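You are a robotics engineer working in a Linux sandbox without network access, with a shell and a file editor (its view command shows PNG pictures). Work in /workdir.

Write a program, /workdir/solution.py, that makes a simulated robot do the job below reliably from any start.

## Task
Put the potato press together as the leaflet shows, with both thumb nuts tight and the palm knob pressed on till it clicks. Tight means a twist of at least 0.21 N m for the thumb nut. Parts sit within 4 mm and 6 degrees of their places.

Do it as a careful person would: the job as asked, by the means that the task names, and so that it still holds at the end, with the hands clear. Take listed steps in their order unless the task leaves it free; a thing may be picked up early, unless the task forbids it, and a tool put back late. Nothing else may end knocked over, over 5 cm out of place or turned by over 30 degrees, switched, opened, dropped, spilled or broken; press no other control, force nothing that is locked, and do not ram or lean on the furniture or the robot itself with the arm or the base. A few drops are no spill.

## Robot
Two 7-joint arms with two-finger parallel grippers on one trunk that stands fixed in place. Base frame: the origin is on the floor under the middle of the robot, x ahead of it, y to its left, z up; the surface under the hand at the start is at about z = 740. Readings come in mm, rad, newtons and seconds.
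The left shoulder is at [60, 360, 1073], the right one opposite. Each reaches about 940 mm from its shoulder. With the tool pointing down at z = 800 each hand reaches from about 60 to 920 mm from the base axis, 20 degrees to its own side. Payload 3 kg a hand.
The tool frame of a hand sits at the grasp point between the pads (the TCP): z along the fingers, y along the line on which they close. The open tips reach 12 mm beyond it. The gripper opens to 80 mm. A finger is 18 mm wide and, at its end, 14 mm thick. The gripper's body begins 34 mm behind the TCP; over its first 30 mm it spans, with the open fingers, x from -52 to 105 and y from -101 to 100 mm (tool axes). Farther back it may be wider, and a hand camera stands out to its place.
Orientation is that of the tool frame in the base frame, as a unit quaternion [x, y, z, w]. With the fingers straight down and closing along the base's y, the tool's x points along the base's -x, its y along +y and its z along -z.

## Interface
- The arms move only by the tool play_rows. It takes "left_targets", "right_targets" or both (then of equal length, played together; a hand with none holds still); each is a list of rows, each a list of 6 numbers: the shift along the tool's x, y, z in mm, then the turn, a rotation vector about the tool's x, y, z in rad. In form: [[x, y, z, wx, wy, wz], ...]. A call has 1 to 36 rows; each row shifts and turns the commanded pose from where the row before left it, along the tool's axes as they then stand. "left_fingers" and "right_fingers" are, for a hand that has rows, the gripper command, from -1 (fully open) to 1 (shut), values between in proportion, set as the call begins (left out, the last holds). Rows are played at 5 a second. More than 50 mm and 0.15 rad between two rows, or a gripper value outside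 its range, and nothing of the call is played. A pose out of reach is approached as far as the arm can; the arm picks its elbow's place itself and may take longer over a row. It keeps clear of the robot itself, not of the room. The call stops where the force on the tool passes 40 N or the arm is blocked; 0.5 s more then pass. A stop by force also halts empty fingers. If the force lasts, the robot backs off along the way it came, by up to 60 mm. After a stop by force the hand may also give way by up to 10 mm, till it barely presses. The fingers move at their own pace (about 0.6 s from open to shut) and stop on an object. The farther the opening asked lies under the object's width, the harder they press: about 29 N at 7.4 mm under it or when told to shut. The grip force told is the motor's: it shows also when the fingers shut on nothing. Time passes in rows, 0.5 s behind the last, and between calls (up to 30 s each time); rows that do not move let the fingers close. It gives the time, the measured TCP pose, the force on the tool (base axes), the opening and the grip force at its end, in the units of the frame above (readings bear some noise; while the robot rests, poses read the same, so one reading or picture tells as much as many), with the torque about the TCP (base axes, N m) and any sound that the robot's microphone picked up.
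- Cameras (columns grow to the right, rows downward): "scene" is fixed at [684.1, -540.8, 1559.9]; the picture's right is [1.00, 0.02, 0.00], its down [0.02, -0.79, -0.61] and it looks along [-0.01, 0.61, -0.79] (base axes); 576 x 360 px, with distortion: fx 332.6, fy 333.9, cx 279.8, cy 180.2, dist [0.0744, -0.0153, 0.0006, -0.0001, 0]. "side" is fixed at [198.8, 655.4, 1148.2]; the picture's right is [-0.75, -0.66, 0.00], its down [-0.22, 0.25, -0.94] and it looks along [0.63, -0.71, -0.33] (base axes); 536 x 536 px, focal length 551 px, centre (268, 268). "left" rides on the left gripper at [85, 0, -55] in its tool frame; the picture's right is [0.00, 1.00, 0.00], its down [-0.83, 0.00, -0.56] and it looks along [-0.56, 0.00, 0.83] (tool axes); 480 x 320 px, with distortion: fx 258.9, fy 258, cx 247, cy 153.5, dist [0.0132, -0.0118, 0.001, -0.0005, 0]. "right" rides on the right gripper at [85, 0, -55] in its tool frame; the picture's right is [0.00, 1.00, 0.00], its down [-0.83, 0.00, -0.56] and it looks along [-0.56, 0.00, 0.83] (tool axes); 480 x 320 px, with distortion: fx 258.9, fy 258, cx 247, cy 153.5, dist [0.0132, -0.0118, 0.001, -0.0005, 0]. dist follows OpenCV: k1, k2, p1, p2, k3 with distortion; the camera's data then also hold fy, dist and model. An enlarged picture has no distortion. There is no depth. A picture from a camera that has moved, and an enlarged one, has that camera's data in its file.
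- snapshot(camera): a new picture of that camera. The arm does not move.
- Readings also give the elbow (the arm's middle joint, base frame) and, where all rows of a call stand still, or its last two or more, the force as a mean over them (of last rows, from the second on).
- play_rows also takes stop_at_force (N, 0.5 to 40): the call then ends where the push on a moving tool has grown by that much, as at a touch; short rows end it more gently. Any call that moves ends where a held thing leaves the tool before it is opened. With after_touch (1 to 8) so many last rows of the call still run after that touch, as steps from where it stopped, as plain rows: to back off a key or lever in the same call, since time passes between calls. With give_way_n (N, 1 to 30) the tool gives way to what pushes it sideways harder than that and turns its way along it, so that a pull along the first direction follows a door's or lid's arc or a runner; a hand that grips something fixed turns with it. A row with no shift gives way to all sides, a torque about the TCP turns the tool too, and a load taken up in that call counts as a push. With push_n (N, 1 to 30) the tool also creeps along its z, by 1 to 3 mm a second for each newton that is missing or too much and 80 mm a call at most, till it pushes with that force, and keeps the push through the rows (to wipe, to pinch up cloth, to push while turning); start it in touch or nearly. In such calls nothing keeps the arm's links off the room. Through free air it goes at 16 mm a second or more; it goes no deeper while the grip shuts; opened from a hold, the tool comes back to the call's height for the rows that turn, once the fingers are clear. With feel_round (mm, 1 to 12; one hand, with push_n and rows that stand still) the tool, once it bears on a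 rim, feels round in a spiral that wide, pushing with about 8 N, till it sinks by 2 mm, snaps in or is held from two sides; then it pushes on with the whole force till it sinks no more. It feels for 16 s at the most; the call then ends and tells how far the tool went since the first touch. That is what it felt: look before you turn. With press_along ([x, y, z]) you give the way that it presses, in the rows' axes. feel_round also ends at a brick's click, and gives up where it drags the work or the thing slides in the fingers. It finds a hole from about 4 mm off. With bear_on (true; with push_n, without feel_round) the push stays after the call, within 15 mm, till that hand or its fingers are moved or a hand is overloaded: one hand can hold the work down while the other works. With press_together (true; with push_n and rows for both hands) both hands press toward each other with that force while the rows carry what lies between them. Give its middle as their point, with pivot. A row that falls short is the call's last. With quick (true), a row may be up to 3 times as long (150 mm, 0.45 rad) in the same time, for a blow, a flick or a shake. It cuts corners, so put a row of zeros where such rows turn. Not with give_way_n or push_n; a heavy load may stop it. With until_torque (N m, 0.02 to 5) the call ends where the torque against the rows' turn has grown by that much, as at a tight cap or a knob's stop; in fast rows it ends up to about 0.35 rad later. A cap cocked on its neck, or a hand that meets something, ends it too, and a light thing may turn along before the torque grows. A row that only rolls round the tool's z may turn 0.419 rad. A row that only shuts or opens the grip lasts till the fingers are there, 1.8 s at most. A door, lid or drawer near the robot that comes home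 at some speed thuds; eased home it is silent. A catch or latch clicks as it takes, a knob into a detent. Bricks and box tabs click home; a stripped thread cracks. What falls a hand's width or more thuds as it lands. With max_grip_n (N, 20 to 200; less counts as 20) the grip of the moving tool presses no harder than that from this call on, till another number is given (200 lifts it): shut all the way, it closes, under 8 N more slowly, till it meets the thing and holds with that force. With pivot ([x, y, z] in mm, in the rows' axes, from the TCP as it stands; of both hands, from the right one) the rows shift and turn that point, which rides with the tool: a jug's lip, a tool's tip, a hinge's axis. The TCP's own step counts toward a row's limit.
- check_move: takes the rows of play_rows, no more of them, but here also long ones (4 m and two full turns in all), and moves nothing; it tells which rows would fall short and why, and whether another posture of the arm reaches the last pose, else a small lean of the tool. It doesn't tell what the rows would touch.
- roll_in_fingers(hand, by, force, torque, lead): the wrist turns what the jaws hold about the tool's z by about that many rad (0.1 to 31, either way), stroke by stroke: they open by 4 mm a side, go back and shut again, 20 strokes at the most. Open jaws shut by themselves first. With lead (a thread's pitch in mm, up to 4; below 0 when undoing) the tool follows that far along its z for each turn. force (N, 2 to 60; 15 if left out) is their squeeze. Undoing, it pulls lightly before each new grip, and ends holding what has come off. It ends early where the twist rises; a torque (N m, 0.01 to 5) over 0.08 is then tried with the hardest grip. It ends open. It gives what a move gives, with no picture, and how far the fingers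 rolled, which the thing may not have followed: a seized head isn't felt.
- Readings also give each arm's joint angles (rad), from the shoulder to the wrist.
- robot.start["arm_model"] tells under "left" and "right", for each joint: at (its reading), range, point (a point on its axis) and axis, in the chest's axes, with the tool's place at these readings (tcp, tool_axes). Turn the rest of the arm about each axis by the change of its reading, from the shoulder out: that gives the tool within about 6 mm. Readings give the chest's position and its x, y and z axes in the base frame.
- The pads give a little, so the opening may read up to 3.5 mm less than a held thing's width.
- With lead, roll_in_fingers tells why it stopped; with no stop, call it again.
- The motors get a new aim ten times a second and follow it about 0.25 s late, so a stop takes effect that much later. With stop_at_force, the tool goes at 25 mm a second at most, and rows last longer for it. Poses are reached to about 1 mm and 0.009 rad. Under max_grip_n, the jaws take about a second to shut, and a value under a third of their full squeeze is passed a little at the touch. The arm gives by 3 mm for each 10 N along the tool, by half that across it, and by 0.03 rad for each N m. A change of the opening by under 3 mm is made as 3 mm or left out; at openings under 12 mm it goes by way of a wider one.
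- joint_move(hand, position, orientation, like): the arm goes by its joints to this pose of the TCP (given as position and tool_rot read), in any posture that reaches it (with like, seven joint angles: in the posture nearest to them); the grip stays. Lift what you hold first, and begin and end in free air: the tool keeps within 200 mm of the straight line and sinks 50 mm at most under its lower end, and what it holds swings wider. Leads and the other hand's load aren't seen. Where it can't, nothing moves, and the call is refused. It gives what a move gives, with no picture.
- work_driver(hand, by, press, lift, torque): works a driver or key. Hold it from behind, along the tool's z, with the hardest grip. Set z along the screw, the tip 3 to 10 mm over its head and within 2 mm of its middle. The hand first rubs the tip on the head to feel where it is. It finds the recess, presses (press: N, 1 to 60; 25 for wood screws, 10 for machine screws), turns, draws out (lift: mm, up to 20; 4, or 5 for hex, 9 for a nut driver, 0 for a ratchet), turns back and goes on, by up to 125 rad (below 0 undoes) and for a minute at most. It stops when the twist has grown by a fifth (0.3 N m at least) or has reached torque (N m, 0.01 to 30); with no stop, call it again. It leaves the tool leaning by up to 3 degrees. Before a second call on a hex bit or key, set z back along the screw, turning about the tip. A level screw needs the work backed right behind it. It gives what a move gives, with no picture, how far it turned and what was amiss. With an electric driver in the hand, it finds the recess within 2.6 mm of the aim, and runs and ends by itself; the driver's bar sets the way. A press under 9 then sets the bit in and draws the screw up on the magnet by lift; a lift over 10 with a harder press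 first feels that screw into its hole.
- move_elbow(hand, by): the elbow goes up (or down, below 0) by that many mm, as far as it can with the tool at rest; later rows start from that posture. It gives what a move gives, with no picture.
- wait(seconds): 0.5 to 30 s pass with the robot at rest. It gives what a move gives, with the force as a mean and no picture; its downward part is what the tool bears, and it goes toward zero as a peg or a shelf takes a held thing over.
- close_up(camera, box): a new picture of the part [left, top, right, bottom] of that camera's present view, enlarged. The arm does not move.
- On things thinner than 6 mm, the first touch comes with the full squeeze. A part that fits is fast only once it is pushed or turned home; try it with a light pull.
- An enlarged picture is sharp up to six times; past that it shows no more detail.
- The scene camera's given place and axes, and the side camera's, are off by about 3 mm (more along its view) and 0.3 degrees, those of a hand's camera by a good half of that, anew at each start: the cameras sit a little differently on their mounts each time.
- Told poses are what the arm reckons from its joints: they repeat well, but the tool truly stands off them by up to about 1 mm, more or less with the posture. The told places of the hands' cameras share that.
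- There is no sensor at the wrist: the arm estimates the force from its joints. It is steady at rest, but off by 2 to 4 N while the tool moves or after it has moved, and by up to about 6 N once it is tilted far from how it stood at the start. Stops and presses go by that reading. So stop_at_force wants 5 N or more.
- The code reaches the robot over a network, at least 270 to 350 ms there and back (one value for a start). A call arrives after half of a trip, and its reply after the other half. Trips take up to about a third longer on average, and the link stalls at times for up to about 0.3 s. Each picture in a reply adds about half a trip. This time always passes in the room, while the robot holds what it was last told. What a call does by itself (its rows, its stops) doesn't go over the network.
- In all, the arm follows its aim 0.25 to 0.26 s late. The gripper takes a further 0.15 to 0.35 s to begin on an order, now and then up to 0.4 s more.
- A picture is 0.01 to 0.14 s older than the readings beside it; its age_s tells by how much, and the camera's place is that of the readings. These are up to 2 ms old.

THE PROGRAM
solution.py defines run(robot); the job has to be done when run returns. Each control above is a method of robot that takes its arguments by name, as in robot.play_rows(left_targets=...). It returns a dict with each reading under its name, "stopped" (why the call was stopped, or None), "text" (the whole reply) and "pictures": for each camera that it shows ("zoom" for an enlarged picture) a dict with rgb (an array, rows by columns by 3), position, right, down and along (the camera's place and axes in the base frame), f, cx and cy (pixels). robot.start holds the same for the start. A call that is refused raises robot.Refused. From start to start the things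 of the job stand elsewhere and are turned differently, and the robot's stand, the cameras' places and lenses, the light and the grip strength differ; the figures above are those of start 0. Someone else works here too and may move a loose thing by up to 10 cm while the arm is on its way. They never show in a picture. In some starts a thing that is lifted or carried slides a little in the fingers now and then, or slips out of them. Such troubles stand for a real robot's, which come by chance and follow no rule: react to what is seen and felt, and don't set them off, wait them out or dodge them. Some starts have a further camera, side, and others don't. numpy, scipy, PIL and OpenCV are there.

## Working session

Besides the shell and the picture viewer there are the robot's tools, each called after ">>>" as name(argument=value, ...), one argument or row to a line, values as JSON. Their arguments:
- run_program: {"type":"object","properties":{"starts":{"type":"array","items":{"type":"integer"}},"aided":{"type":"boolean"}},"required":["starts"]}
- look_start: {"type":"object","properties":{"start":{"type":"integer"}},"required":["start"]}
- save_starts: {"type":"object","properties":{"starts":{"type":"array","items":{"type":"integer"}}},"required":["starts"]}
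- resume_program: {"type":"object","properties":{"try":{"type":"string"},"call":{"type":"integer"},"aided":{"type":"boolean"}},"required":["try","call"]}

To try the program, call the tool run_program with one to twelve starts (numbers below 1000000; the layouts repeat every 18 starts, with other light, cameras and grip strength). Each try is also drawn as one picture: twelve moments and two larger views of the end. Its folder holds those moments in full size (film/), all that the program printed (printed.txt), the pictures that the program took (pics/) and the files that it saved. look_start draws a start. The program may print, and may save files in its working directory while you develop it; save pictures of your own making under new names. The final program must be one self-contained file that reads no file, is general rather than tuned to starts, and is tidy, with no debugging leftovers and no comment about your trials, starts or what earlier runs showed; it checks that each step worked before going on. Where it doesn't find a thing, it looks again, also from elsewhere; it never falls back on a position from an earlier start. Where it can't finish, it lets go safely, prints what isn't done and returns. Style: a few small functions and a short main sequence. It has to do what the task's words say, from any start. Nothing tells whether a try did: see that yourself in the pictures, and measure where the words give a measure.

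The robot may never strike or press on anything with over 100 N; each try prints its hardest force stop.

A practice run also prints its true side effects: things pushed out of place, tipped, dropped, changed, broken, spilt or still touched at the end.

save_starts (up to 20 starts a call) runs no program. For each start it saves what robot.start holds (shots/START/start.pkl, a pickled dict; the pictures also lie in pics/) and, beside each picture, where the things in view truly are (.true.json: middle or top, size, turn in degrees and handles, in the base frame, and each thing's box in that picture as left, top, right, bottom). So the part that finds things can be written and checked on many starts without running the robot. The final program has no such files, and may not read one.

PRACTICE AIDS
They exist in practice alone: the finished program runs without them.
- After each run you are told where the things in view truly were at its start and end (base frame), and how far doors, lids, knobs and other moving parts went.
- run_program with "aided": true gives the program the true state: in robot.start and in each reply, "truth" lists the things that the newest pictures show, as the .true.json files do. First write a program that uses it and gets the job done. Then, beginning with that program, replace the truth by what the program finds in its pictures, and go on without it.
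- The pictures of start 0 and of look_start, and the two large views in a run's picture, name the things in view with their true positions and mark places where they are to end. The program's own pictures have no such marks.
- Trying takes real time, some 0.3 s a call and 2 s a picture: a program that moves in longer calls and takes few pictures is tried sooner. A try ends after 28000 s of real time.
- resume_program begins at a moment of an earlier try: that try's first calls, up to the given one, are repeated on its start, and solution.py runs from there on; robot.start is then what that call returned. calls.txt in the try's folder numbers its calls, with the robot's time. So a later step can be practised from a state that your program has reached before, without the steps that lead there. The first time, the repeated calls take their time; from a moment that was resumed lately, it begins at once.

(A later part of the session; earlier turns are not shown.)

```bash
cd /workdir && ls && wc -l dev/p*.py dev/debug_tail.py solution.py && cat dev/p1_shapes.py
```

```text
dev
dev_old1
dev_old2
dev_old3
pics
runs
shots
solution.py
start0
   264 dev/p1_shapes.py
   257 dev/p2_vision.py
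   188 dev/p3_arm.py
   545 dev/p4_job.py
    33 dev/plans.py
    16 dev/probe1.py
    22 dev/probe2.py
    79 dev/debug_tail.py
  1333 solution.py
  2737 total
"""Puts the potato press together. Lengths are in mm; a pose is a 4 x 4 matrix."""
from contextlib import suppress
from dataclasses import dataclass
from itertools import islice, product

import cv2
import numpy as np
from numpy.linalg import inv, norm
from scipy.ndimage import maximum_filter
from scipy.spatial import cKDTree
from scipy.spatial.transform import Rotation

TABLE = 740.0


# ---------------------------------------------------------------- geometry

def pose(xyz=(0, 0, 0), turn=(0, 0, 0)):
    matrix = np.eye(4)
    matrix[:3, :3] = Rotation.from_rotvec(turn).as_matrix()
    matrix[:3, 3] = xyz
    return matrix


def up(height):
    return pose((0, 0, height))


def at_height(matrix, z):
    return up(z - matrix[2, 3]) @ matrix


def spin(degrees):
    return pose(turn=(0, 0, np.radians(degrees)))


def lean(degrees):
    return pose(turn=(0, np.radians(degrees), 0))


def apply(matrix, points):
    return np.asarray(points, float) @ matrix[..., :3, :3].swapaxes(-1, -2) + (
        matrix[:3, 3] if matrix.ndim == 2 else matrix[:, None, :3, 3])


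def turn_of(matrix):
    return Rotation.from_matrix(matrix[:3, :3]).as_rotvec()


def heading(matrix):
    """Turn about the vertical in degrees, read from the y axis."""
    return np.degrees(np.arctan2(-matrix[0, 1], matrix[1, 1]))


def slope(matrix):
    """Degrees between the z axis and straight up."""
    return np.degrees(np.arccos(np.clip(matrix[2, 2], -1, 1)))


# ---------------------------------------------------------------- the parts

@dataclass(frozen=True)
class Solid:
    """An upright cylinder of radius rx or, given ry, a block with these half widths."""
    z0: float
    z1: float
    rx: float
    ry: float = 0
    x: float = 0
    y: float = 0
    bore: float = 0
    top: float = 0      # the radius of the upper edge, where that is rounded off


@dataclass(frozen=True)
class Shape:
    """A part with its foot at z = 0."""
    name: str
    solids: tuple
    rims: tuple = ()    # further circular edges, as (x, radius, z)
    face: float = 0     # the height of the level face by which it is found
    grip: float = 0     # how high above the foot the finger tips reach down to
    width: float = 0    # between the pads
    squeeze: float = 80     # how far under that width the jaws are told to go
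    grip_turns: tuple = (0,)
    falls: tuple = ()   # the tilts at which it may lie after a fall, and from which it has to be righted
    foot: float = 0     # how high above the foot it is then taken
    plain: float = 0.56     # with this share of its outline in the pictures, it is plain to see

    @property
    def round(self):
        return not any(s.ry for s in self.solids)

    @property
    def height(self):
        return max(s.z1 for s in self.solids)

    @property
    def spins(self):
        """The turns about its axis that leave the part looking the same."""
        return [spin(angle) for angle in range(0, 360, 5 if self.round else 180)]


POSTS = (-70, 70)
BASE = Shape("press base",
             (Solid(0, 15.3, 95, 55), *(Solid(15.3, 144.5, 6, x=x) for x in POSTS),
              *(Solid(146, 169, 4, x=x) for x in POSTS)),
             ((0, 31, 15.3), *((x, 3, 170) for x in POSTS)), face=15.3)
SLEEVE = Shape("spacer sleeve", (Solid(0, 42, 11),), ((0, 6.55, 40.5), (0, 6.55, 1.5)),
               face=41.5, grip=30, width=22, falls=(90,), foot=14)
CUP = Shape("mash cup", (Solid(2.5, 37.2, 30),), ((0, 26.7, 37.2), (0, 27.7, 0)),
            face=37.2, grip=22, width=60, falls=(90, 180), foot=9)
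CRADLE = Shape("hopper cradle",
               (Solid(0, 12, 37, bore=31), Solid(0, 12, 24.5, 12.4, -59.5), Solid(0, 12, 24.5, 12.4, 59.5)),
               ((0, 32, 12), (0, 28, 0), *((x, 7.2, z) for x in POSTS for z in (0, 12))),
               face=12, grip=1.5, width=74, grip_turns=(40, -40), falls=(180,), foot=4.5)
DISC = Shape("ricing disc", (Solid(0.4, 1.9, 29.6),), face=1.9, grip=-2.5, width=59)
TUBE = Shape("hopper tube", (Solid(0, 59.5, 29.9, bore=28),), ((0, 27.9, 60), (0, 27.9, 0)),
             face=60, grip=42, width=60, falls=(90,), foot=20)
PLUNGER = Shape("press plunger", (Solid(1.5, 10, 26), Solid(10, 101.5, 6), Solid(103, 114.2, 4)),
                ((0, 3.2, 115),), face=10, grip=82, width=12, falls=(103,), foot=35, plain=0.4)
BRIDGE = Shape("bridge bar", (Solid(0, 12, 86, 14),), ((0, 7, 12), *((x, 4.5, 12) for x in POSTS)),
               face=12, grip=1.5, width=28)
NUT = Shape("thumb nut", (Solid(4.3, 15.2, 14), Solid(0, 4.3, 8)), ((0, 4.3, 15.2), (0, 4.3, 0)),
            face=15.2, grip=4, width=30, falls=(180,), foot=6)
RING = Shape("buffer ring", (Solid(0.5, 8.5, 13),), ((0, 6.75, 7.6),), face=8.3, grip=1.5, width=26, squeeze=1.6)
KNOB = Shape("palm knob", (Solid(1.7, 22.4, 21, top=19.45),), ((0, 4.2, 0),),
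             face=22.4, grip=5, width=42, falls=(180,), foot=9)
REST = Shape("disc rest", (Solid(0, 20, 25),), face=20)
LEAFLET = Shape("leaflet", (Solid(-1, 0, 210, 148, y=148),))


def standing(shape):
    """How a thing is laid out on the table."""
    if shape is LEAFLET:
        return pose((0, 0, 5), (np.radians(60), 0, 0))
    return up(REST.face if shape is DISC else 0)


def landings(shape):
    """The ways in which a part may lie on a level face after a fall."""
    return [up(0)] + [up(-apply(lean(tilt), skin(shape.solids))[:, 2].min()) @ lean(tilt) for tilt in shape.falls]


def end_over_end(shape, at):
    return at @ up(shape.height) @ lean(180)


def circle(x, y, radius, z):
    count = int(24 + 1.5 * radius)
    angle, piece = np.linspace(0, 2 * np.pi, count, endpoint=False), 2 * np.pi * radius / count
    cos, sin = np.cos(angle), np.sin(angle)
    return np.c_[x + radius * cos, y + radius * sin, z + 0 * cos, -piece * sin, piece * cos, 0 * cos]


def line(a, b):
    a, b = np.array(a, float), np.array(b, float)
    count = int(np.clip(norm(b - a) / 3, 4, 40))
    share = (np.arange(count)[:, None] + 0.5) / count
    return np.c_[a + share * (b - a), np.tile((b - a) / count, (count, 1))]


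def edges(solid, eye):
    """Rows of (point, short piece of the edge there) along the edges that the solid can show to this eye."""
    s = solid
    if s.ry:
        corners = [(s.x + i * s.rx, s.y + j * s.ry) for i, j in ((1, 1), (-1, 1), (-1, -1), (1, -1))]
        return [line((*corners[i - 1], z), (*corners[i], z)) for i in range(4) for z in (s.z0, s.z1)]
    toward = np.arctan2(eye[1] - s.y, eye[0] - s.x)
    aside = np.arccos(s.rx / max(s.rx, np.hypot(eye[0] - s.x, eye[1] - s.y)))
    flanks = [(s.x + s.rx * np.cos(a), s.y + s.rx * np.sin(a)) for a in (toward - aside, toward + aside)]
    return ([circle(s.x, s.y, s.rx, s.z0), circle(s.x, s.y, s.top or s.rx, s.z1)]
            + [line((*p, s.z0), (*p, s.z1)) for p in flanks if s.z1 - s.z0 > 4 and aside > 0.3])


def on_side(at):
    return 45 < slope(at) < 135


def levelled(shape, at):
    """A level frame with the part's heading, at the point where the fingers take it."""
    return pose(apply(at, (0, 0, shape.grip))) @ spin(heading(at))


def hidden(points, eye, solids, grow=-0.25):
    """Which of the points have one of the solids between them and the eye."""
    ray = eye - points + 1e-9
    result = np.zeros(len(points), bool)
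    for s in solids:
        start = points - (s.x, s.y, (s.z0 + s.z1) / 2)
        half = np.array([s.rx, s.ry or s.rx, (s.z1 - s.z0) / 2]) + grow
        a, b = (-half - start) / ray, (half - start) / ray
        enter, leave = np.minimum(a, b).max(1), np.maximum(a, b).min(1)
        if not s.ry:
            length = (ray[:, :2] ** 2).sum(1)
            nearest = -(start[:, :2] * ray[:, :2]).sum(1) / length
            chord = nearest ** 2 - ((start[:, :2] ** 2).sum(1) - half[0] ** 2) / length
            chord = np.sqrt(np.maximum(chord, 0))
            enter, leave = np.maximum(enter, nearest - chord), np.minimum(leave, nearest + chord)
        enter, leave = np.maximum(enter, 0), np.minimum(leave, 1)
        widest = np.maximum(*(norm(start[:, :2] + share[:, None] * ray[:, :2], axis=1) for share in (enter, leave)))
        result |= (enter < leave) & (widest >= s.bore)
    return result


def outline(shape, eye):
    """Points and tangents of the edges that an eye sees, all in the part's own frame."""
    rows = np.concatenate([e for s in shape.solids for e in edges(s, eye)])
    rows = [rows[~hidden(rows[:, :3], eye, shape.solids)]]
    for x, radius, z in shape.rims:
        rim = circle(x, 0, radius, z)
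        rows.append(rim[~hidden(rim[:, :3] + 3 * eye / norm(eye), eye, shape.solids)])
    rows = np.concatenate(rows)
    return rows[:, :3], rows[:, 3:]


def skin(solids):
    """Points spread over the solids' surface."""
    points = []
    for s in solids:
        levels = np.linspace(s.z0, s.z1, int((s.z1 - s.z0) / 8) + 2)
        if s.ry:
            across = [np.linspace(c - r, c + r, int(r / 4) + 2) for c, r in ((s.x, s.rx), (s.y, s.ry))]
            points.append(np.array(list(product(*across, levels))))
        else:
            points += [circle(s.x, s.y, s.rx, z)[::2, :3] for z in levels]
    return np.concatenate(points)


def depth_in(solid, points):
    """How deep the points lie in the solid; below 0, how far they are from it."""
    s = solid
    local = np.abs(points - (s.x, s.y, (s.z0 + s.z1) / 2))
    across = local[:, :2] - (s.rx, s.ry) if s.ry else norm(local[:, :2], axis=1) - s.rx
    beyond = np.c_[across, local[:, 2] - (s.z1 - s.z0) / 2]
    return -norm(np.maximum(beyond, 0), axis=1) - np.minimum(beyond.max(1), 0)


def hand_solids(opening):
    """The gripper, its camera and the wrist, in the tool's frame; the fingers come first."""
    fingers = [Solid(z0, z1, half, thick / 2, y=side * (opening / 2 + gap + thick / 2))
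               for side in (-1, 1)
               for z0, z1, half, gap, thick in ((-5, 12, 9, 0, 14), (-19, -5, 10, 6, 15), (-33, -19, 11, 13, 13))]
    return (*fingers, Solid(-60, -33, 23, 104), Solid(-152, -60, 32, 104), Solid(-300, -107, 46, 46),
            Solid(-80, -44, 12, 16, -40), Solid(-84, -46, 19, 18, 91), Solid(-100, -68, 30, 8, 57))


@dataclass(eq=False)
class Thing:
    shape: Shape
    pose: np.ndarray
    seat: np.ndarray = None     # its place on the base, once it is fitted

    @property
    def points(self):
        return apply(self.pose, skin(self.shape.solids))

    def overlaps(self, other):
        """Whether some of the other's core lies within it."""
        core = apply(inv(self.pose), other.points + 0.2 * (other.points.mean(0) - other.points))
        return any((depth_in(s, core) > 0).any() for s in self.shape.solids)

    def clear_of(self, others):
        return not any(self.overlaps(other) or other.overlaps(self) for other in others)
```

```bash
cd /workdir && cat dev/p2_vision.py
```

```text
# ---------------------------------------------------------------- seeing

def camera_pose(picture):
    axes = np.c_[picture["right"], picture["down"], picture["along"]]
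    return pose(picture["position"], Rotation.from_matrix(axes).as_rotvec())


def edge_field(image):
    """Each pixel's edge as a vector at twice its angle; its length nears 1 at a clear edge."""
    image = cv2.GaussianBlur(image, (0, 0), 0.9)
    gx, gy = (cv2.Sobel(image, -1, *axis, scale=1 / 8) for axis in ((1, 0), (0, 1)))
    xx, yy, xy = (gx * gx).sum(2), (gy * gy).sum(2), (gx * gy).sum(2)
    faint = (0.035 * (image.mean(2) + 30)) ** 2
    return np.dstack([xx - yy, 2 * xy]) / (xx + yy + faint)[..., None]


def sample(image, pixels, mode=cv2.INTER_LINEAR):
    flat = pixels.reshape(len(pixels), -1, 2).astype(np.float32)
    return cv2.remap(image, flat, None, mode).reshape(*pixels.shape[:-1], -1)


class View:
    """A picture of a hand's camera, with the poses of the camera and the tool."""

    def __init__(self, picture, camera, tool, opening):
        self.picture, self.camera, self.tool, self.opening = picture, camera, tool, opening
        self.rgb = picture["rgb"].astype(np.float32)
        self.smooth = cv2.GaussianBlur(self.rgb, (0, 0), 0.8)
        self.field, self.mask = edge_field(self.rgb), None

    def pixels(self, points, camera=None):
        p = self.picture
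        local = apply(inv(self.camera if camera is None else camera), points)
        depth = np.maximum(local[..., 2], 1)
        x, y = local[..., 0] / depth, local[..., 1] / depth
        k1, k2, p1, p2, _ = p.get("dist", [0] * 5)
        r2 = np.minimum(x * x + y * y, 3)
        gain = 1 + k1 * r2 + k2 * r2 * r2
        x, y = x * gain + 2 * p1 * x * y + p2 * (r2 + 2 * x * x), y * gain + 2 * p2 * x * y + p1 * (r2 + 2 * y * y)
        return np.stack([p["cx"] + p["f"] * x, p["cy"] + p.get("fy", p["f"]) * y], -1) - 0.5

    def covers(self, others):
        return [(self.tool, hand_solids(self.opening)[:6])] + [(t.pose, t.shape.solids) for t in others]

    def shows(self, points, others=()):
        """Which points lie in the picture and behind neither the fingers nor the other things."""
        pixels = self.pixels(points)
        seen = ((pixels > 3) & (pixels < np.array(self.rgb.shape[1::-1]) - 4)).all(1)
        for frame, solids in self.covers(others):
            back = inv(frame)
            seen &= ~hidden(apply(back, points), apply(back, self.camera[:3, 3]), solids,
                            0.7 if frame is self.tool else -0.4)
        return seen

    def without(self, others):
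        """The view with no edges on the picture's border, the fingers and the other things."""
        mask = np.zeros(self.rgb.shape[:2], np.float32)
        mask[2:-2, 2:-2] = 1
        for frame, solids in self.covers(others):
            for solid in solids[1:] if solids is BASE.solids else solids:
                points = apply(frame, skin((solid,)))
                pixels = self.pixels(points[apply(inv(self.camera), points)[:, 2] > 20])
                if len(pixels):
                    cv2.fillConvexPoly(mask, cv2.convexHull(pixels.round().astype(np.int32)), 0)
        view = View(self.picture, self.camera, self.tool, self.opening)
        view.mask = cv2.erode(mask, np.ones((3, 3)))
        view.field *= view.mask[..., None]
        return view

    def trace(self, shape, at, others=()):
        """The visible edge points of a part (own frame), their pixels, the normals and the lengths there."""
        points, tangents = outline(shape, apply(inv(at), self.camera[:3, 3]))
        seen = self.shows(apply(at, points), others)
        points, tangents = points[seen], tangents[seen]
        pixels = self.pixels(apply(at, points))
        along = 20 * (self.pixels(apply(at, points + tangents / 20)) - pixels)
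        lengths = norm(along, axis=1) + 1e-9
        return points, pixels, along[:, ::-1] * (-1, 1) / lengths[:, None], lengths

    def nearest_edges(self, pixels, normals, reach):
        """The best edge within reach along each normal, and a weight for its clearness."""
        steps = np.arange(-reach - 1, reach + 1.01, 0.5)
        strip = pixels[:, None] + steps[:, None] * normals[:, None]
        aside = 1.5 * normals[:, None, ::-1] * (1, -1)
        profile = sum(sample(self.smooth, strip + k * aside, cv2.INTER_CUBIC) for k in (-1, 0, 1)) / 3
        rise = norm(profile[:, 2:] - profile[:, :-2], axis=2)
        before, here, after, steps = rise[:, :-2], rise[:, 1:-1], rise[:, 2:], steps[2:-2]
        merit = (here >= before) * (here > after) * np.sqrt(here) * np.exp(-0.7 * (steps / reach) ** 2)
        best = np.arange(len(pixels)), merit.argmax(1)
        bend = np.minimum(before[best] - 2 * here[best] + after[best], -1e-6)
        offset = steps[best[1]] + np.clip(0.25 * (before[best] - after[best]) / bend, -0.5, 0.5)
        return pixels + offset[:, None] * normals, (merit[best] > 0) * here[best] ** 2 / (here[best] ** 2 + 25)


def support(shape, at, views, others=(), nearby=None):
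    """Which share of the part's outline lies on edges in the pictures, at a pose or at each of some nearby."""
    total, length = np.zeros(() if nearby is None else len(nearby)), 0
    for view in views:
        points, _, normals, lengths = view.trace(shape, at, others)
        if len(points):
            doubled = np.c_[normals[:, 0] ** 2 - normals[:, 1] ** 2, 2 * normals.prod(1)]
            pixels = view.pixels(apply(at if nearby is None else nearby, points))
            total += (sample(view.field, pixels) * doubled).sum(-1) @ lengths
            length += lengths.sum()
    return total / max(length, 150)


def evidence(shape, at, views, others):
    """Like support, but the more so the longer the outline is that agrees."""
    return (support(shape, at, views, others) - 0.35) * sum(view.trace(shape, at, others)[3].sum() for view in views)


def search(shape, at, views, ranges, others):
    """The best pose in a grid round the given one; ranges are x, y, z (mm), tip and turn (rad)."""
    step = 3 * min(norm(view.camera[:3, 3] - at[:3, 3]) / view.picture["f"] for view in views)
    size = np.abs(skin(shape.solids) - (0, 0, shape.grip)).max()
    x, y, z, tips, turns = (np.linspace(-half, half, 2 * min(round(half / stride), 36) + 1) * (half > stride / 2)
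                            for half, stride in zip(ranges, (step, step, step, 2 * step / size, step / size)))
    shifts = np.tile(np.eye(4), (len(x) * len(y) * len(z), 1, 1))
    shifts[:, :3, 3] = list(product(x, y, z))
    best, frame = (-1, at), levelled(shape, at)
    for tip, turn in product(tips, (0,) if shape.round and not on_side(at) else turns):
        turned = pose(turn=(0, tip, turn)) @ inv(frame) @ at
        poses = frame @ shifts @ turned
        scores = support(shape, frame @ turned, views, others, poses)
        if scores.max() > best[0]:
            best = scores.max(), poses[scores.argmax()]
    return best[1]


def fit(shape, at, views, spread, others=(), lens=False, reaches=(4, 3, 2, 2, 1.5)):
    """Draws the part's outline onto the pictures' edges.

    spread tells how far each shift (mm) and turn (rad) of the part may be off. With lens, the
    camera's place on its mount is fitted too. Returns the pose and that correction.
    """
    spread = np.array([*spread, *([3, 3, 3, 0.003, 0.003, 0.003] if lens else [])], float)
    frame = levelled(shape, at)

    def poses(values):
        step = np.r_[values * spread, np.zeros(6)]
        return frame @ pose(step[:3], step[3:6]) @ inv(frame) @ at, pose(step[6:9], step[9:12])

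    def misses(values):
        part, mount = poses(values)
        return np.concatenate([((view.pixels(apply(part, points), camera @ mount) - found) * normals).sum(1)
                               for view, camera, points, normals, found, _ in matches])

    values, cameras = np.zeros(len(spread)), [view.camera for view in views]
    for reach in reaches:
        matches = []
        for view, camera in zip(views, cameras):
            points, pixels, normals, _ = view.trace(shape, poses(values)[0], others)
            if len(points):
                matches.append((view, camera, points, normals, *view.nearest_edges(pixels, normals, reach)))
        if not matches:
            break
        miss, clearness = misses(values), np.concatenate([m[-1] for m in matches])
        slopes = np.array([misses(values + 1e-3 * axis) - miss for axis in np.eye(len(values))]).T * 1e3
        step = np.zeros(len(values))
        for _ in range(6):
            weights = 0.5 * clearness / (1 + ((miss + slopes @ step) / (0.3 * reach)) ** 2)
            step = -np.linalg.solve(slopes.T * weights @ slopes + np.eye(len(values)),
                                    slopes.T * weights @ miss + values)
        values = values + step
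        for view, camera in zip(views, cameras):
            view.camera = camera @ poses(values)[1]
    return poses(values)


def locate(shape, at, views, ranges, spread, others=()):
    """A part's pose near the given one, and how well the pictures support it."""
    at = fit(shape, search(shape, at, views, ranges, others), views, spread, others)[0]
    return at, support(shape, at, views, others)


def measure_load(shape, expected, view):
    """The pose of a part in the fingers, where it can slide and swing along the pads."""
    across = np.abs((inv(levelled(shape, expected)) @ view.tool)[:3, 1])
    spread = (*(2 - across), 0.02, 0.02, 1e-4 if shape.round else 0.03)
    return locate(shape, expected, [view], (*(5 - 3.5 * across), 0.08, 0), spread)


CELL = 1.5
GRID = np.dstack(np.meshgrid(np.arange(470, 1020, CELL), np.arange(-420, 560, CELL)))
ON_TABLE = (5, 5, 0.01, 1e-4, 1e-4, 0.1)


def plan_field(views, height):
    """The mean edge field of the pictures, laid onto a level plane over the table."""
    grid = np.dstack([GRID, np.full(GRID.shape[:2], TABLE + height)])
    total, count = 0, 0.5
    for view in views:
        pixels = view.pixels(grid)
        seen = sample(view.mask, pixels)
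        total, count = total + edge_field(sample(view.rgb, pixels)) * seen, count + seen
    return total / count


def guesses(shape, views):
    """The poses on the table at which the pictures best show the edges of a thing's level face."""
    rest = standing(shape)
    height = apply(rest, (0, 0, shape.face))[2]
    points, tangents = outline(shape, apply(inv(rest), (0, 0, 1e4)))
    level = np.abs(apply(rest, points)[:, 2] - height) < 2
    field, half = plan_field(views, height), int(norm(points[level, :2], axis=1).max() / CELL) + 2
    turns = (0,) if shape.round else range(-130, -50) if shape is LEAFLET else range(0, 180, 2)
    scores = []
    for turn in turns:
        placed = spin(turn) @ rest
        cells = np.round(apply(placed, points[level])[:, 1::-1] / CELL).astype(int) + half
        tx, ty, _ = placed[:3, :3] @ tangents[level].T / norm(tangents[level], axis=1)
        kernel = np.zeros((2 * half + 1, 2 * half + 1, 2), np.float32)
        np.add.at(kernel, tuple(cells.T), np.c_[ty * ty - tx * tx, -2 * tx * ty])
        scores.append(sum(cv2.filter2D(field[..., k], -1, kernel[..., k], borderType=cv2.BORDER_CONSTANT)
                          for k in (0, 1)))
    best, which = np.max(scores, 0), np.argmax(scores, 0)
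    peaks = sorted(map(tuple, np.argwhere(best == maximum_filter(best, max(15, half)))), key=lambda c: -best[c])
    return [pose((*GRID[cell], TABLE)) @ spin(turns[which[cell]]) @ rest for cell in peaks[:6]]


def find(wanted, views, known, least):
    """As many of the wanted shapes as the pictures show standing on the table, beside the known things."""
    finds, bare = [], [view.without(known) for view in views]
    for shape in dict.fromkeys(wanted):
        ranges, spread = (7, 7, 0, 0, 0.02), ON_TABLE
        if shape is LEAFLET:
            ranges, spread = (30, 3, 0, 0, 0), (10, 3, 3, 0.01, 0.01, 0.01)
        finds += [(shape, *locate(shape, at, views, ranges, spread, known)) for at in guesses(shape, bare)]
    found = []
    for shape, at, score in sorted(finds, key=lambda entry: -entry[2]):
        thing = Thing(shape, at)
        missing = wanted.count(shape) > sum(t.shape is shape for t in found)
        if missing and score > least and thing.clear_of(known + found):
            found.append(thing)
            thing.score = score  # dbg
    return found


def hunt(shape, spots, views, known):
    """Yields the poses round the spots at which the pictures may show a fallen part, the doubtful ones last."""
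    bare, doubtful = [view.without(known) for view in views], []
    for spot, rest in product(spots, landings(shape)):
        near = [view for view in bare if view.shows(spot[None, :3, 3])[0]]
        if near:
            at = spot @ pose(-apply(rest, (0, 0, shape.grip)) * (1, 1, 0)) @ rest
            at = search(shape, at, near, (40, 40, 0, 0, np.pi), ())
            at, score = locate(shape, at, views, (4, 4, 0, 0, 0.1), ON_TABLE, known)
            if score > shape.plain - 0.2 and Thing(shape, at).clear_of(known):
                if score > shape.plain - 0.1: print('      hunt', at[:3, 3].round(), slope(at).round(), score.round(2))  # dbg
                if score > shape.plain:
                    yield at
                else:
                    doubtful.append((score, at))
    yield from (at for _, at in sorted(doubtful, key=lambda entry: -entry[0]))
```

```bash
cd /workdir && cat dev/p3_arm.py
```

```text
# ---------------------------------------------------------------- moving

DOWN = lean(180)    # fingers straight down, the camera on the robot's side
STILL = [0.0] * 6
SAFE = TABLE + 213  # all but the leaflet lies well below this
HIGH = TABLE + 320  # the hands swing and meet this high
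EASY = [0, -0.4, 0, 2.5, 0, 1, 0]   # the elbow up and every joint well inside its range


class Setback(Exception):
    """A step did not work out."""


class Arm:
    def __init__(self, robot, side):
        self.robot, self.side, self.sign = robot, side, 1 if side == "left" else -1
        self.shoulder = np.array(robot.start["arm_model"][side]["point"][0]) + robot.start["chest position"]
        self.reply = robot.start
        self.aim = self.tool
        self.wide = robot.start["pictures"][side]
        self.mount = inv(self.tool) @ camera_pose(self.wide)
        self.lens, self.calibrated = np.eye(4), False
        self.home = pose((430, 420 * self.sign, HIGH)) @ DOWN

    def read(self, name):
        return self.reply[f"{self.side}_{name}"]

    @property
    def tool(self):
        return pose(self.read("position"), Rotation.from_quat(self.read("tool_rot")).as_rotvec())

    @property
    def opening(self):
        return self.read("gripper_width")

    def holds(self, shape):
        return abs(self.opening - shape.width + 1.5) < 3.5

    def twist(self, tool):
        """The tool's heading in degrees, unwrapped so that the last joint stays in its range."""
        out = tool[:3, 3] - self.shoulder
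        bearing = np.degrees(np.arctan2(out[1], out[0]))
        return bearing + self.sign * ((self.sign * (heading(tool) - bearing) + 225) % 360 - 225)

    def strain(self, tool):
        """A small number for an easy posture, infinity for one out of reach."""
        flange = tool[:3, 3] - 207 * tool[:3, 2] - self.shoulder
        along = flange @ tool[:3, 2]
        stretch = np.hypot(along, norm(flange - along * tool[:3, 2]) - 88)
        roll = self.sign * (self.twist(tool) - np.degrees(np.arctan2(flange[1], flange[0])))
        if stretch > 712 or not -195 < roll < 105:
            return np.inf
        return abs(roll + 20) / 60 + max(0, stretch - 670) / 12

    def line(self, start, goal, stride=48):
        """Poses along a straight line, one for each row; it begins and ends gently."""
        swing = self.twist(goal) - self.twist(start) if norm(turn_of(inv(start) @ goal)) > 0.2 else 0
        rest = turn_of(inv(spin(swing) @ start) @ goal)
        shift = goal[:3, 3] - start[:3, 3]
        count = int(np.ceil(1.5 * max(norm(shift) / stride, (abs(np.radians(swing)) + norm(rest)) / 0.145, 0.1)))
        way = []
        for share in np.arange(1, count + 1) / count:
            share = share * share * (3 - 2 * share)
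            way.append(spin(swing * share) @ start @ pose(turn=rest * share))
            way[-1][:3, 3] = start[:3, 3] + shift * share
        return way

    def play(self, rows, opening=None, **options):
        if opening is not None:
            options[f"{self.side}_fingers"] = float(np.clip(1 - opening / 40, -1, 1))
        self.reply = self.robot.play_rows(**{f"{self.side}_targets": rows}, **options)
        return self.reply["stopped"]

    def follow(self, way, rest=1, **options):
        """Goes through the poses, one a row; tells whether it got to the last without a stop."""
        steps = [inv(a) @ b for a, b in zip((self.aim, *way), way)]
        rows = [[*step[:3, 3].tolist(), *turn_of(step).tolist()] for step in steps] + [STILL] * rest
        stopped = any(self.play(rows[first:first + 36], **options) for first in range(0, len(rows), 36))
        miss = inv(way[-1]) @ self.tool
        arrived = not stopped and norm(miss[:3, 3]) < 4 and norm(turn_of(miss)) < 0.04
        if not stopped and not arrived: print('   SHORT', way[-1][:3, 3].round(1), miss[:3, 3].round(1), turn_of(miss).round(3))  # dbg
        self.aim = way[-1] @ pose(0.4 * miss[:3, 3], 0.3 * turn_of(miss)) if arrived else self.tool
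        return arrived

    def move(self, *goals, **options):
        way = [tool for a, b in zip((self.aim, *goals), goals) for tool in (*self.line(a, b), b)]
        return self.follow(way[:-1], **options)

    def stopped(self):
        return Setback(f"the {self.side} arm was stopped: {self.reply['stopped'] or 'out of reach'}")

    def go(self, *goals, **options):
        if not self.move(*goals, **options) and (self.reply["stopped"] or not self.move(goals[-1], **options)):
            raise self.stopped()

    def hover(self, goal):
        """Goes to a pose and takes out what it misses sideways."""
        for _ in range(4):
            self.go(goal, rest=2)
            if norm(self.tool[:2, 3] - goal[:2, 3]) < 0.35:
                break

    def carry(self, goal, room, ceiling):
        """Goes to the goal, rising as far as the things on the way ask; room tells the space round a pose."""
        way = [self.aim] + self.line(self.aim, at_height(goal, self.aim[2, 3]), 30)
        needs = maximum_filter([next(z + 10 for z in np.arange(ceiling - 10, TABLE - 20, -10)
                                     if room(at_height(tool, z)) < 15) for tool in way], 3)
        needs = np.minimum(np.maximum.accumulate(needs), np.maximum.accumulate(needs[::-1])[::-1])
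        needs[[0, -1]] = np.maximum(needs[[0, -1]], (self.aim[2, 3], goal[2, 3]))
        rows = np.arange(len(way))
        way = [at_height(tool, (needs - 30 * np.abs(rows - row)).max()) for row, tool in zip(rows, way)]
        if not self.follow(self.line(self.aim, way[0], 30) + way[1:]) and self.reply["stopped"]:
            raise self.stopped()
        self.go(goal, rest=2)

    def swing(self, goal, like=EASY):
        """Goes to a pose in free air by the joints."""
        self.reply = self.robot.joint_move(hand=self.side, position=goal[:3, 3].tolist(), like=like,
                                           orientation=Rotation.from_matrix(goal[:3, :3]).as_quat().tolist())
        self.aim = self.tool
        if self.reply["stopped"]:
            raise self.stopped()

    def roll(self, angle, stride=0.4, **options):
        """Turns the tool about its own z; tells why it stopped, if it did."""
        count = int(abs(angle) / stride) + 1
        stopped = self.play([[0, 0, 0, 0, 0, float(angle / count)]] * count + [STILL], **options)
        self.aim = self.tool
        return stopped

    def rise(self, height=SAFE + 12):
        if self.aim[2, 3] < height - 1:
            self.move(at_height(self.aim, height))

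    def park(self):
        self.rise(SAFE + 57)
        self.swing(self.home)

    def overlook(self, target, turn=0, height=235):
        """A pose within reach from which the camera looks down on the target."""
        out = target[:2] - self.shoulder[:2]
        facing = pose((*target[:2], TABLE), (0, 0, np.arctan2(out[1], out[0])))
        poses = [facing @ pose((-back, 0, height)) @ spin(turn) @ DOWN for back in range(60, 300, 10)]
        return next((tool for tool in poses if self.strain(tool) < np.inf), poses[-1])

    def look_from(self, tool, points=None):
        """Takes the open hand over everything to a pose, and a picture from there."""
        hand = skin(hand_solids(80))
        height = max(tool[2, 3], *(SAFE - (hand @ end[2, :3]).min() for end in (self.aim, tool)))
        self.go(at_height(self.aim, max(height, self.aim[2, 3])), at_height(tool, height), tool, rest=3, opening=80)
        return self.look(points)

    def press(self, force, **options):
        """Pushes straight down with this force."""
        self.play([STILL] * 15, push_n=force, press_along=(-self.tool[2, :3]).tolist(), **options)
        self.aim = self.tool

    def fingers(self, opening, **options):
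        self.play([STILL] * 4, opening, **options)

    def look(self, points=None):
        """A new picture; given points, it is enlarged to show just them."""
        if points is None:
            picture = self.robot.snapshot(camera=self.side)["pictures"][self.side]
        else:
            size = np.array(self.wide["rgb"].shape[1::-1])
            pixels = np.clip(View(self.wide, self.tool @ self.mount @ self.lens, None, 0).pixels(points), 0, size)
            half = size / 2 * np.clip(((np.ptp(pixels, axis=0) + 24) / size).max(), 1 / 5, 0.97)
            middle = np.clip((pixels.min(0) + pixels.max(0)) / 2, half, size - half)
            box = np.r_[middle - half, middle + half].round().astype(int).tolist()
            picture = self.robot.close_up(camera=self.side, box=box)["pictures"]["zoom"]
        camera = camera_pose(picture)
        return View(picture, camera @ self.lens, camera @ inv(self.mount), self.opening)


def clearance(tool, opening, points):
    """The least distance between the hand and the points, or between its body and the table."""
    local = apply(inv(tool), points)
    local = local[np.abs(local).max(1) < 170]
    least = 30.0
    for index, s in enumerate(hand_solids(opening)):
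        middle, half = np.array([s.x, s.y, (s.z0 + s.z1) / 2]), np.array([s.rx, s.ry, (s.z1 - s.z0) / 2])
        least = norm(np.maximum(np.abs(local - middle) - half, 0), axis=1).min(initial=least)
        if index >= 6:
            least = min(least, apply(tool, middle)[2] - np.abs(tool[2, :3]) @ half - TABLE)
    return least
```

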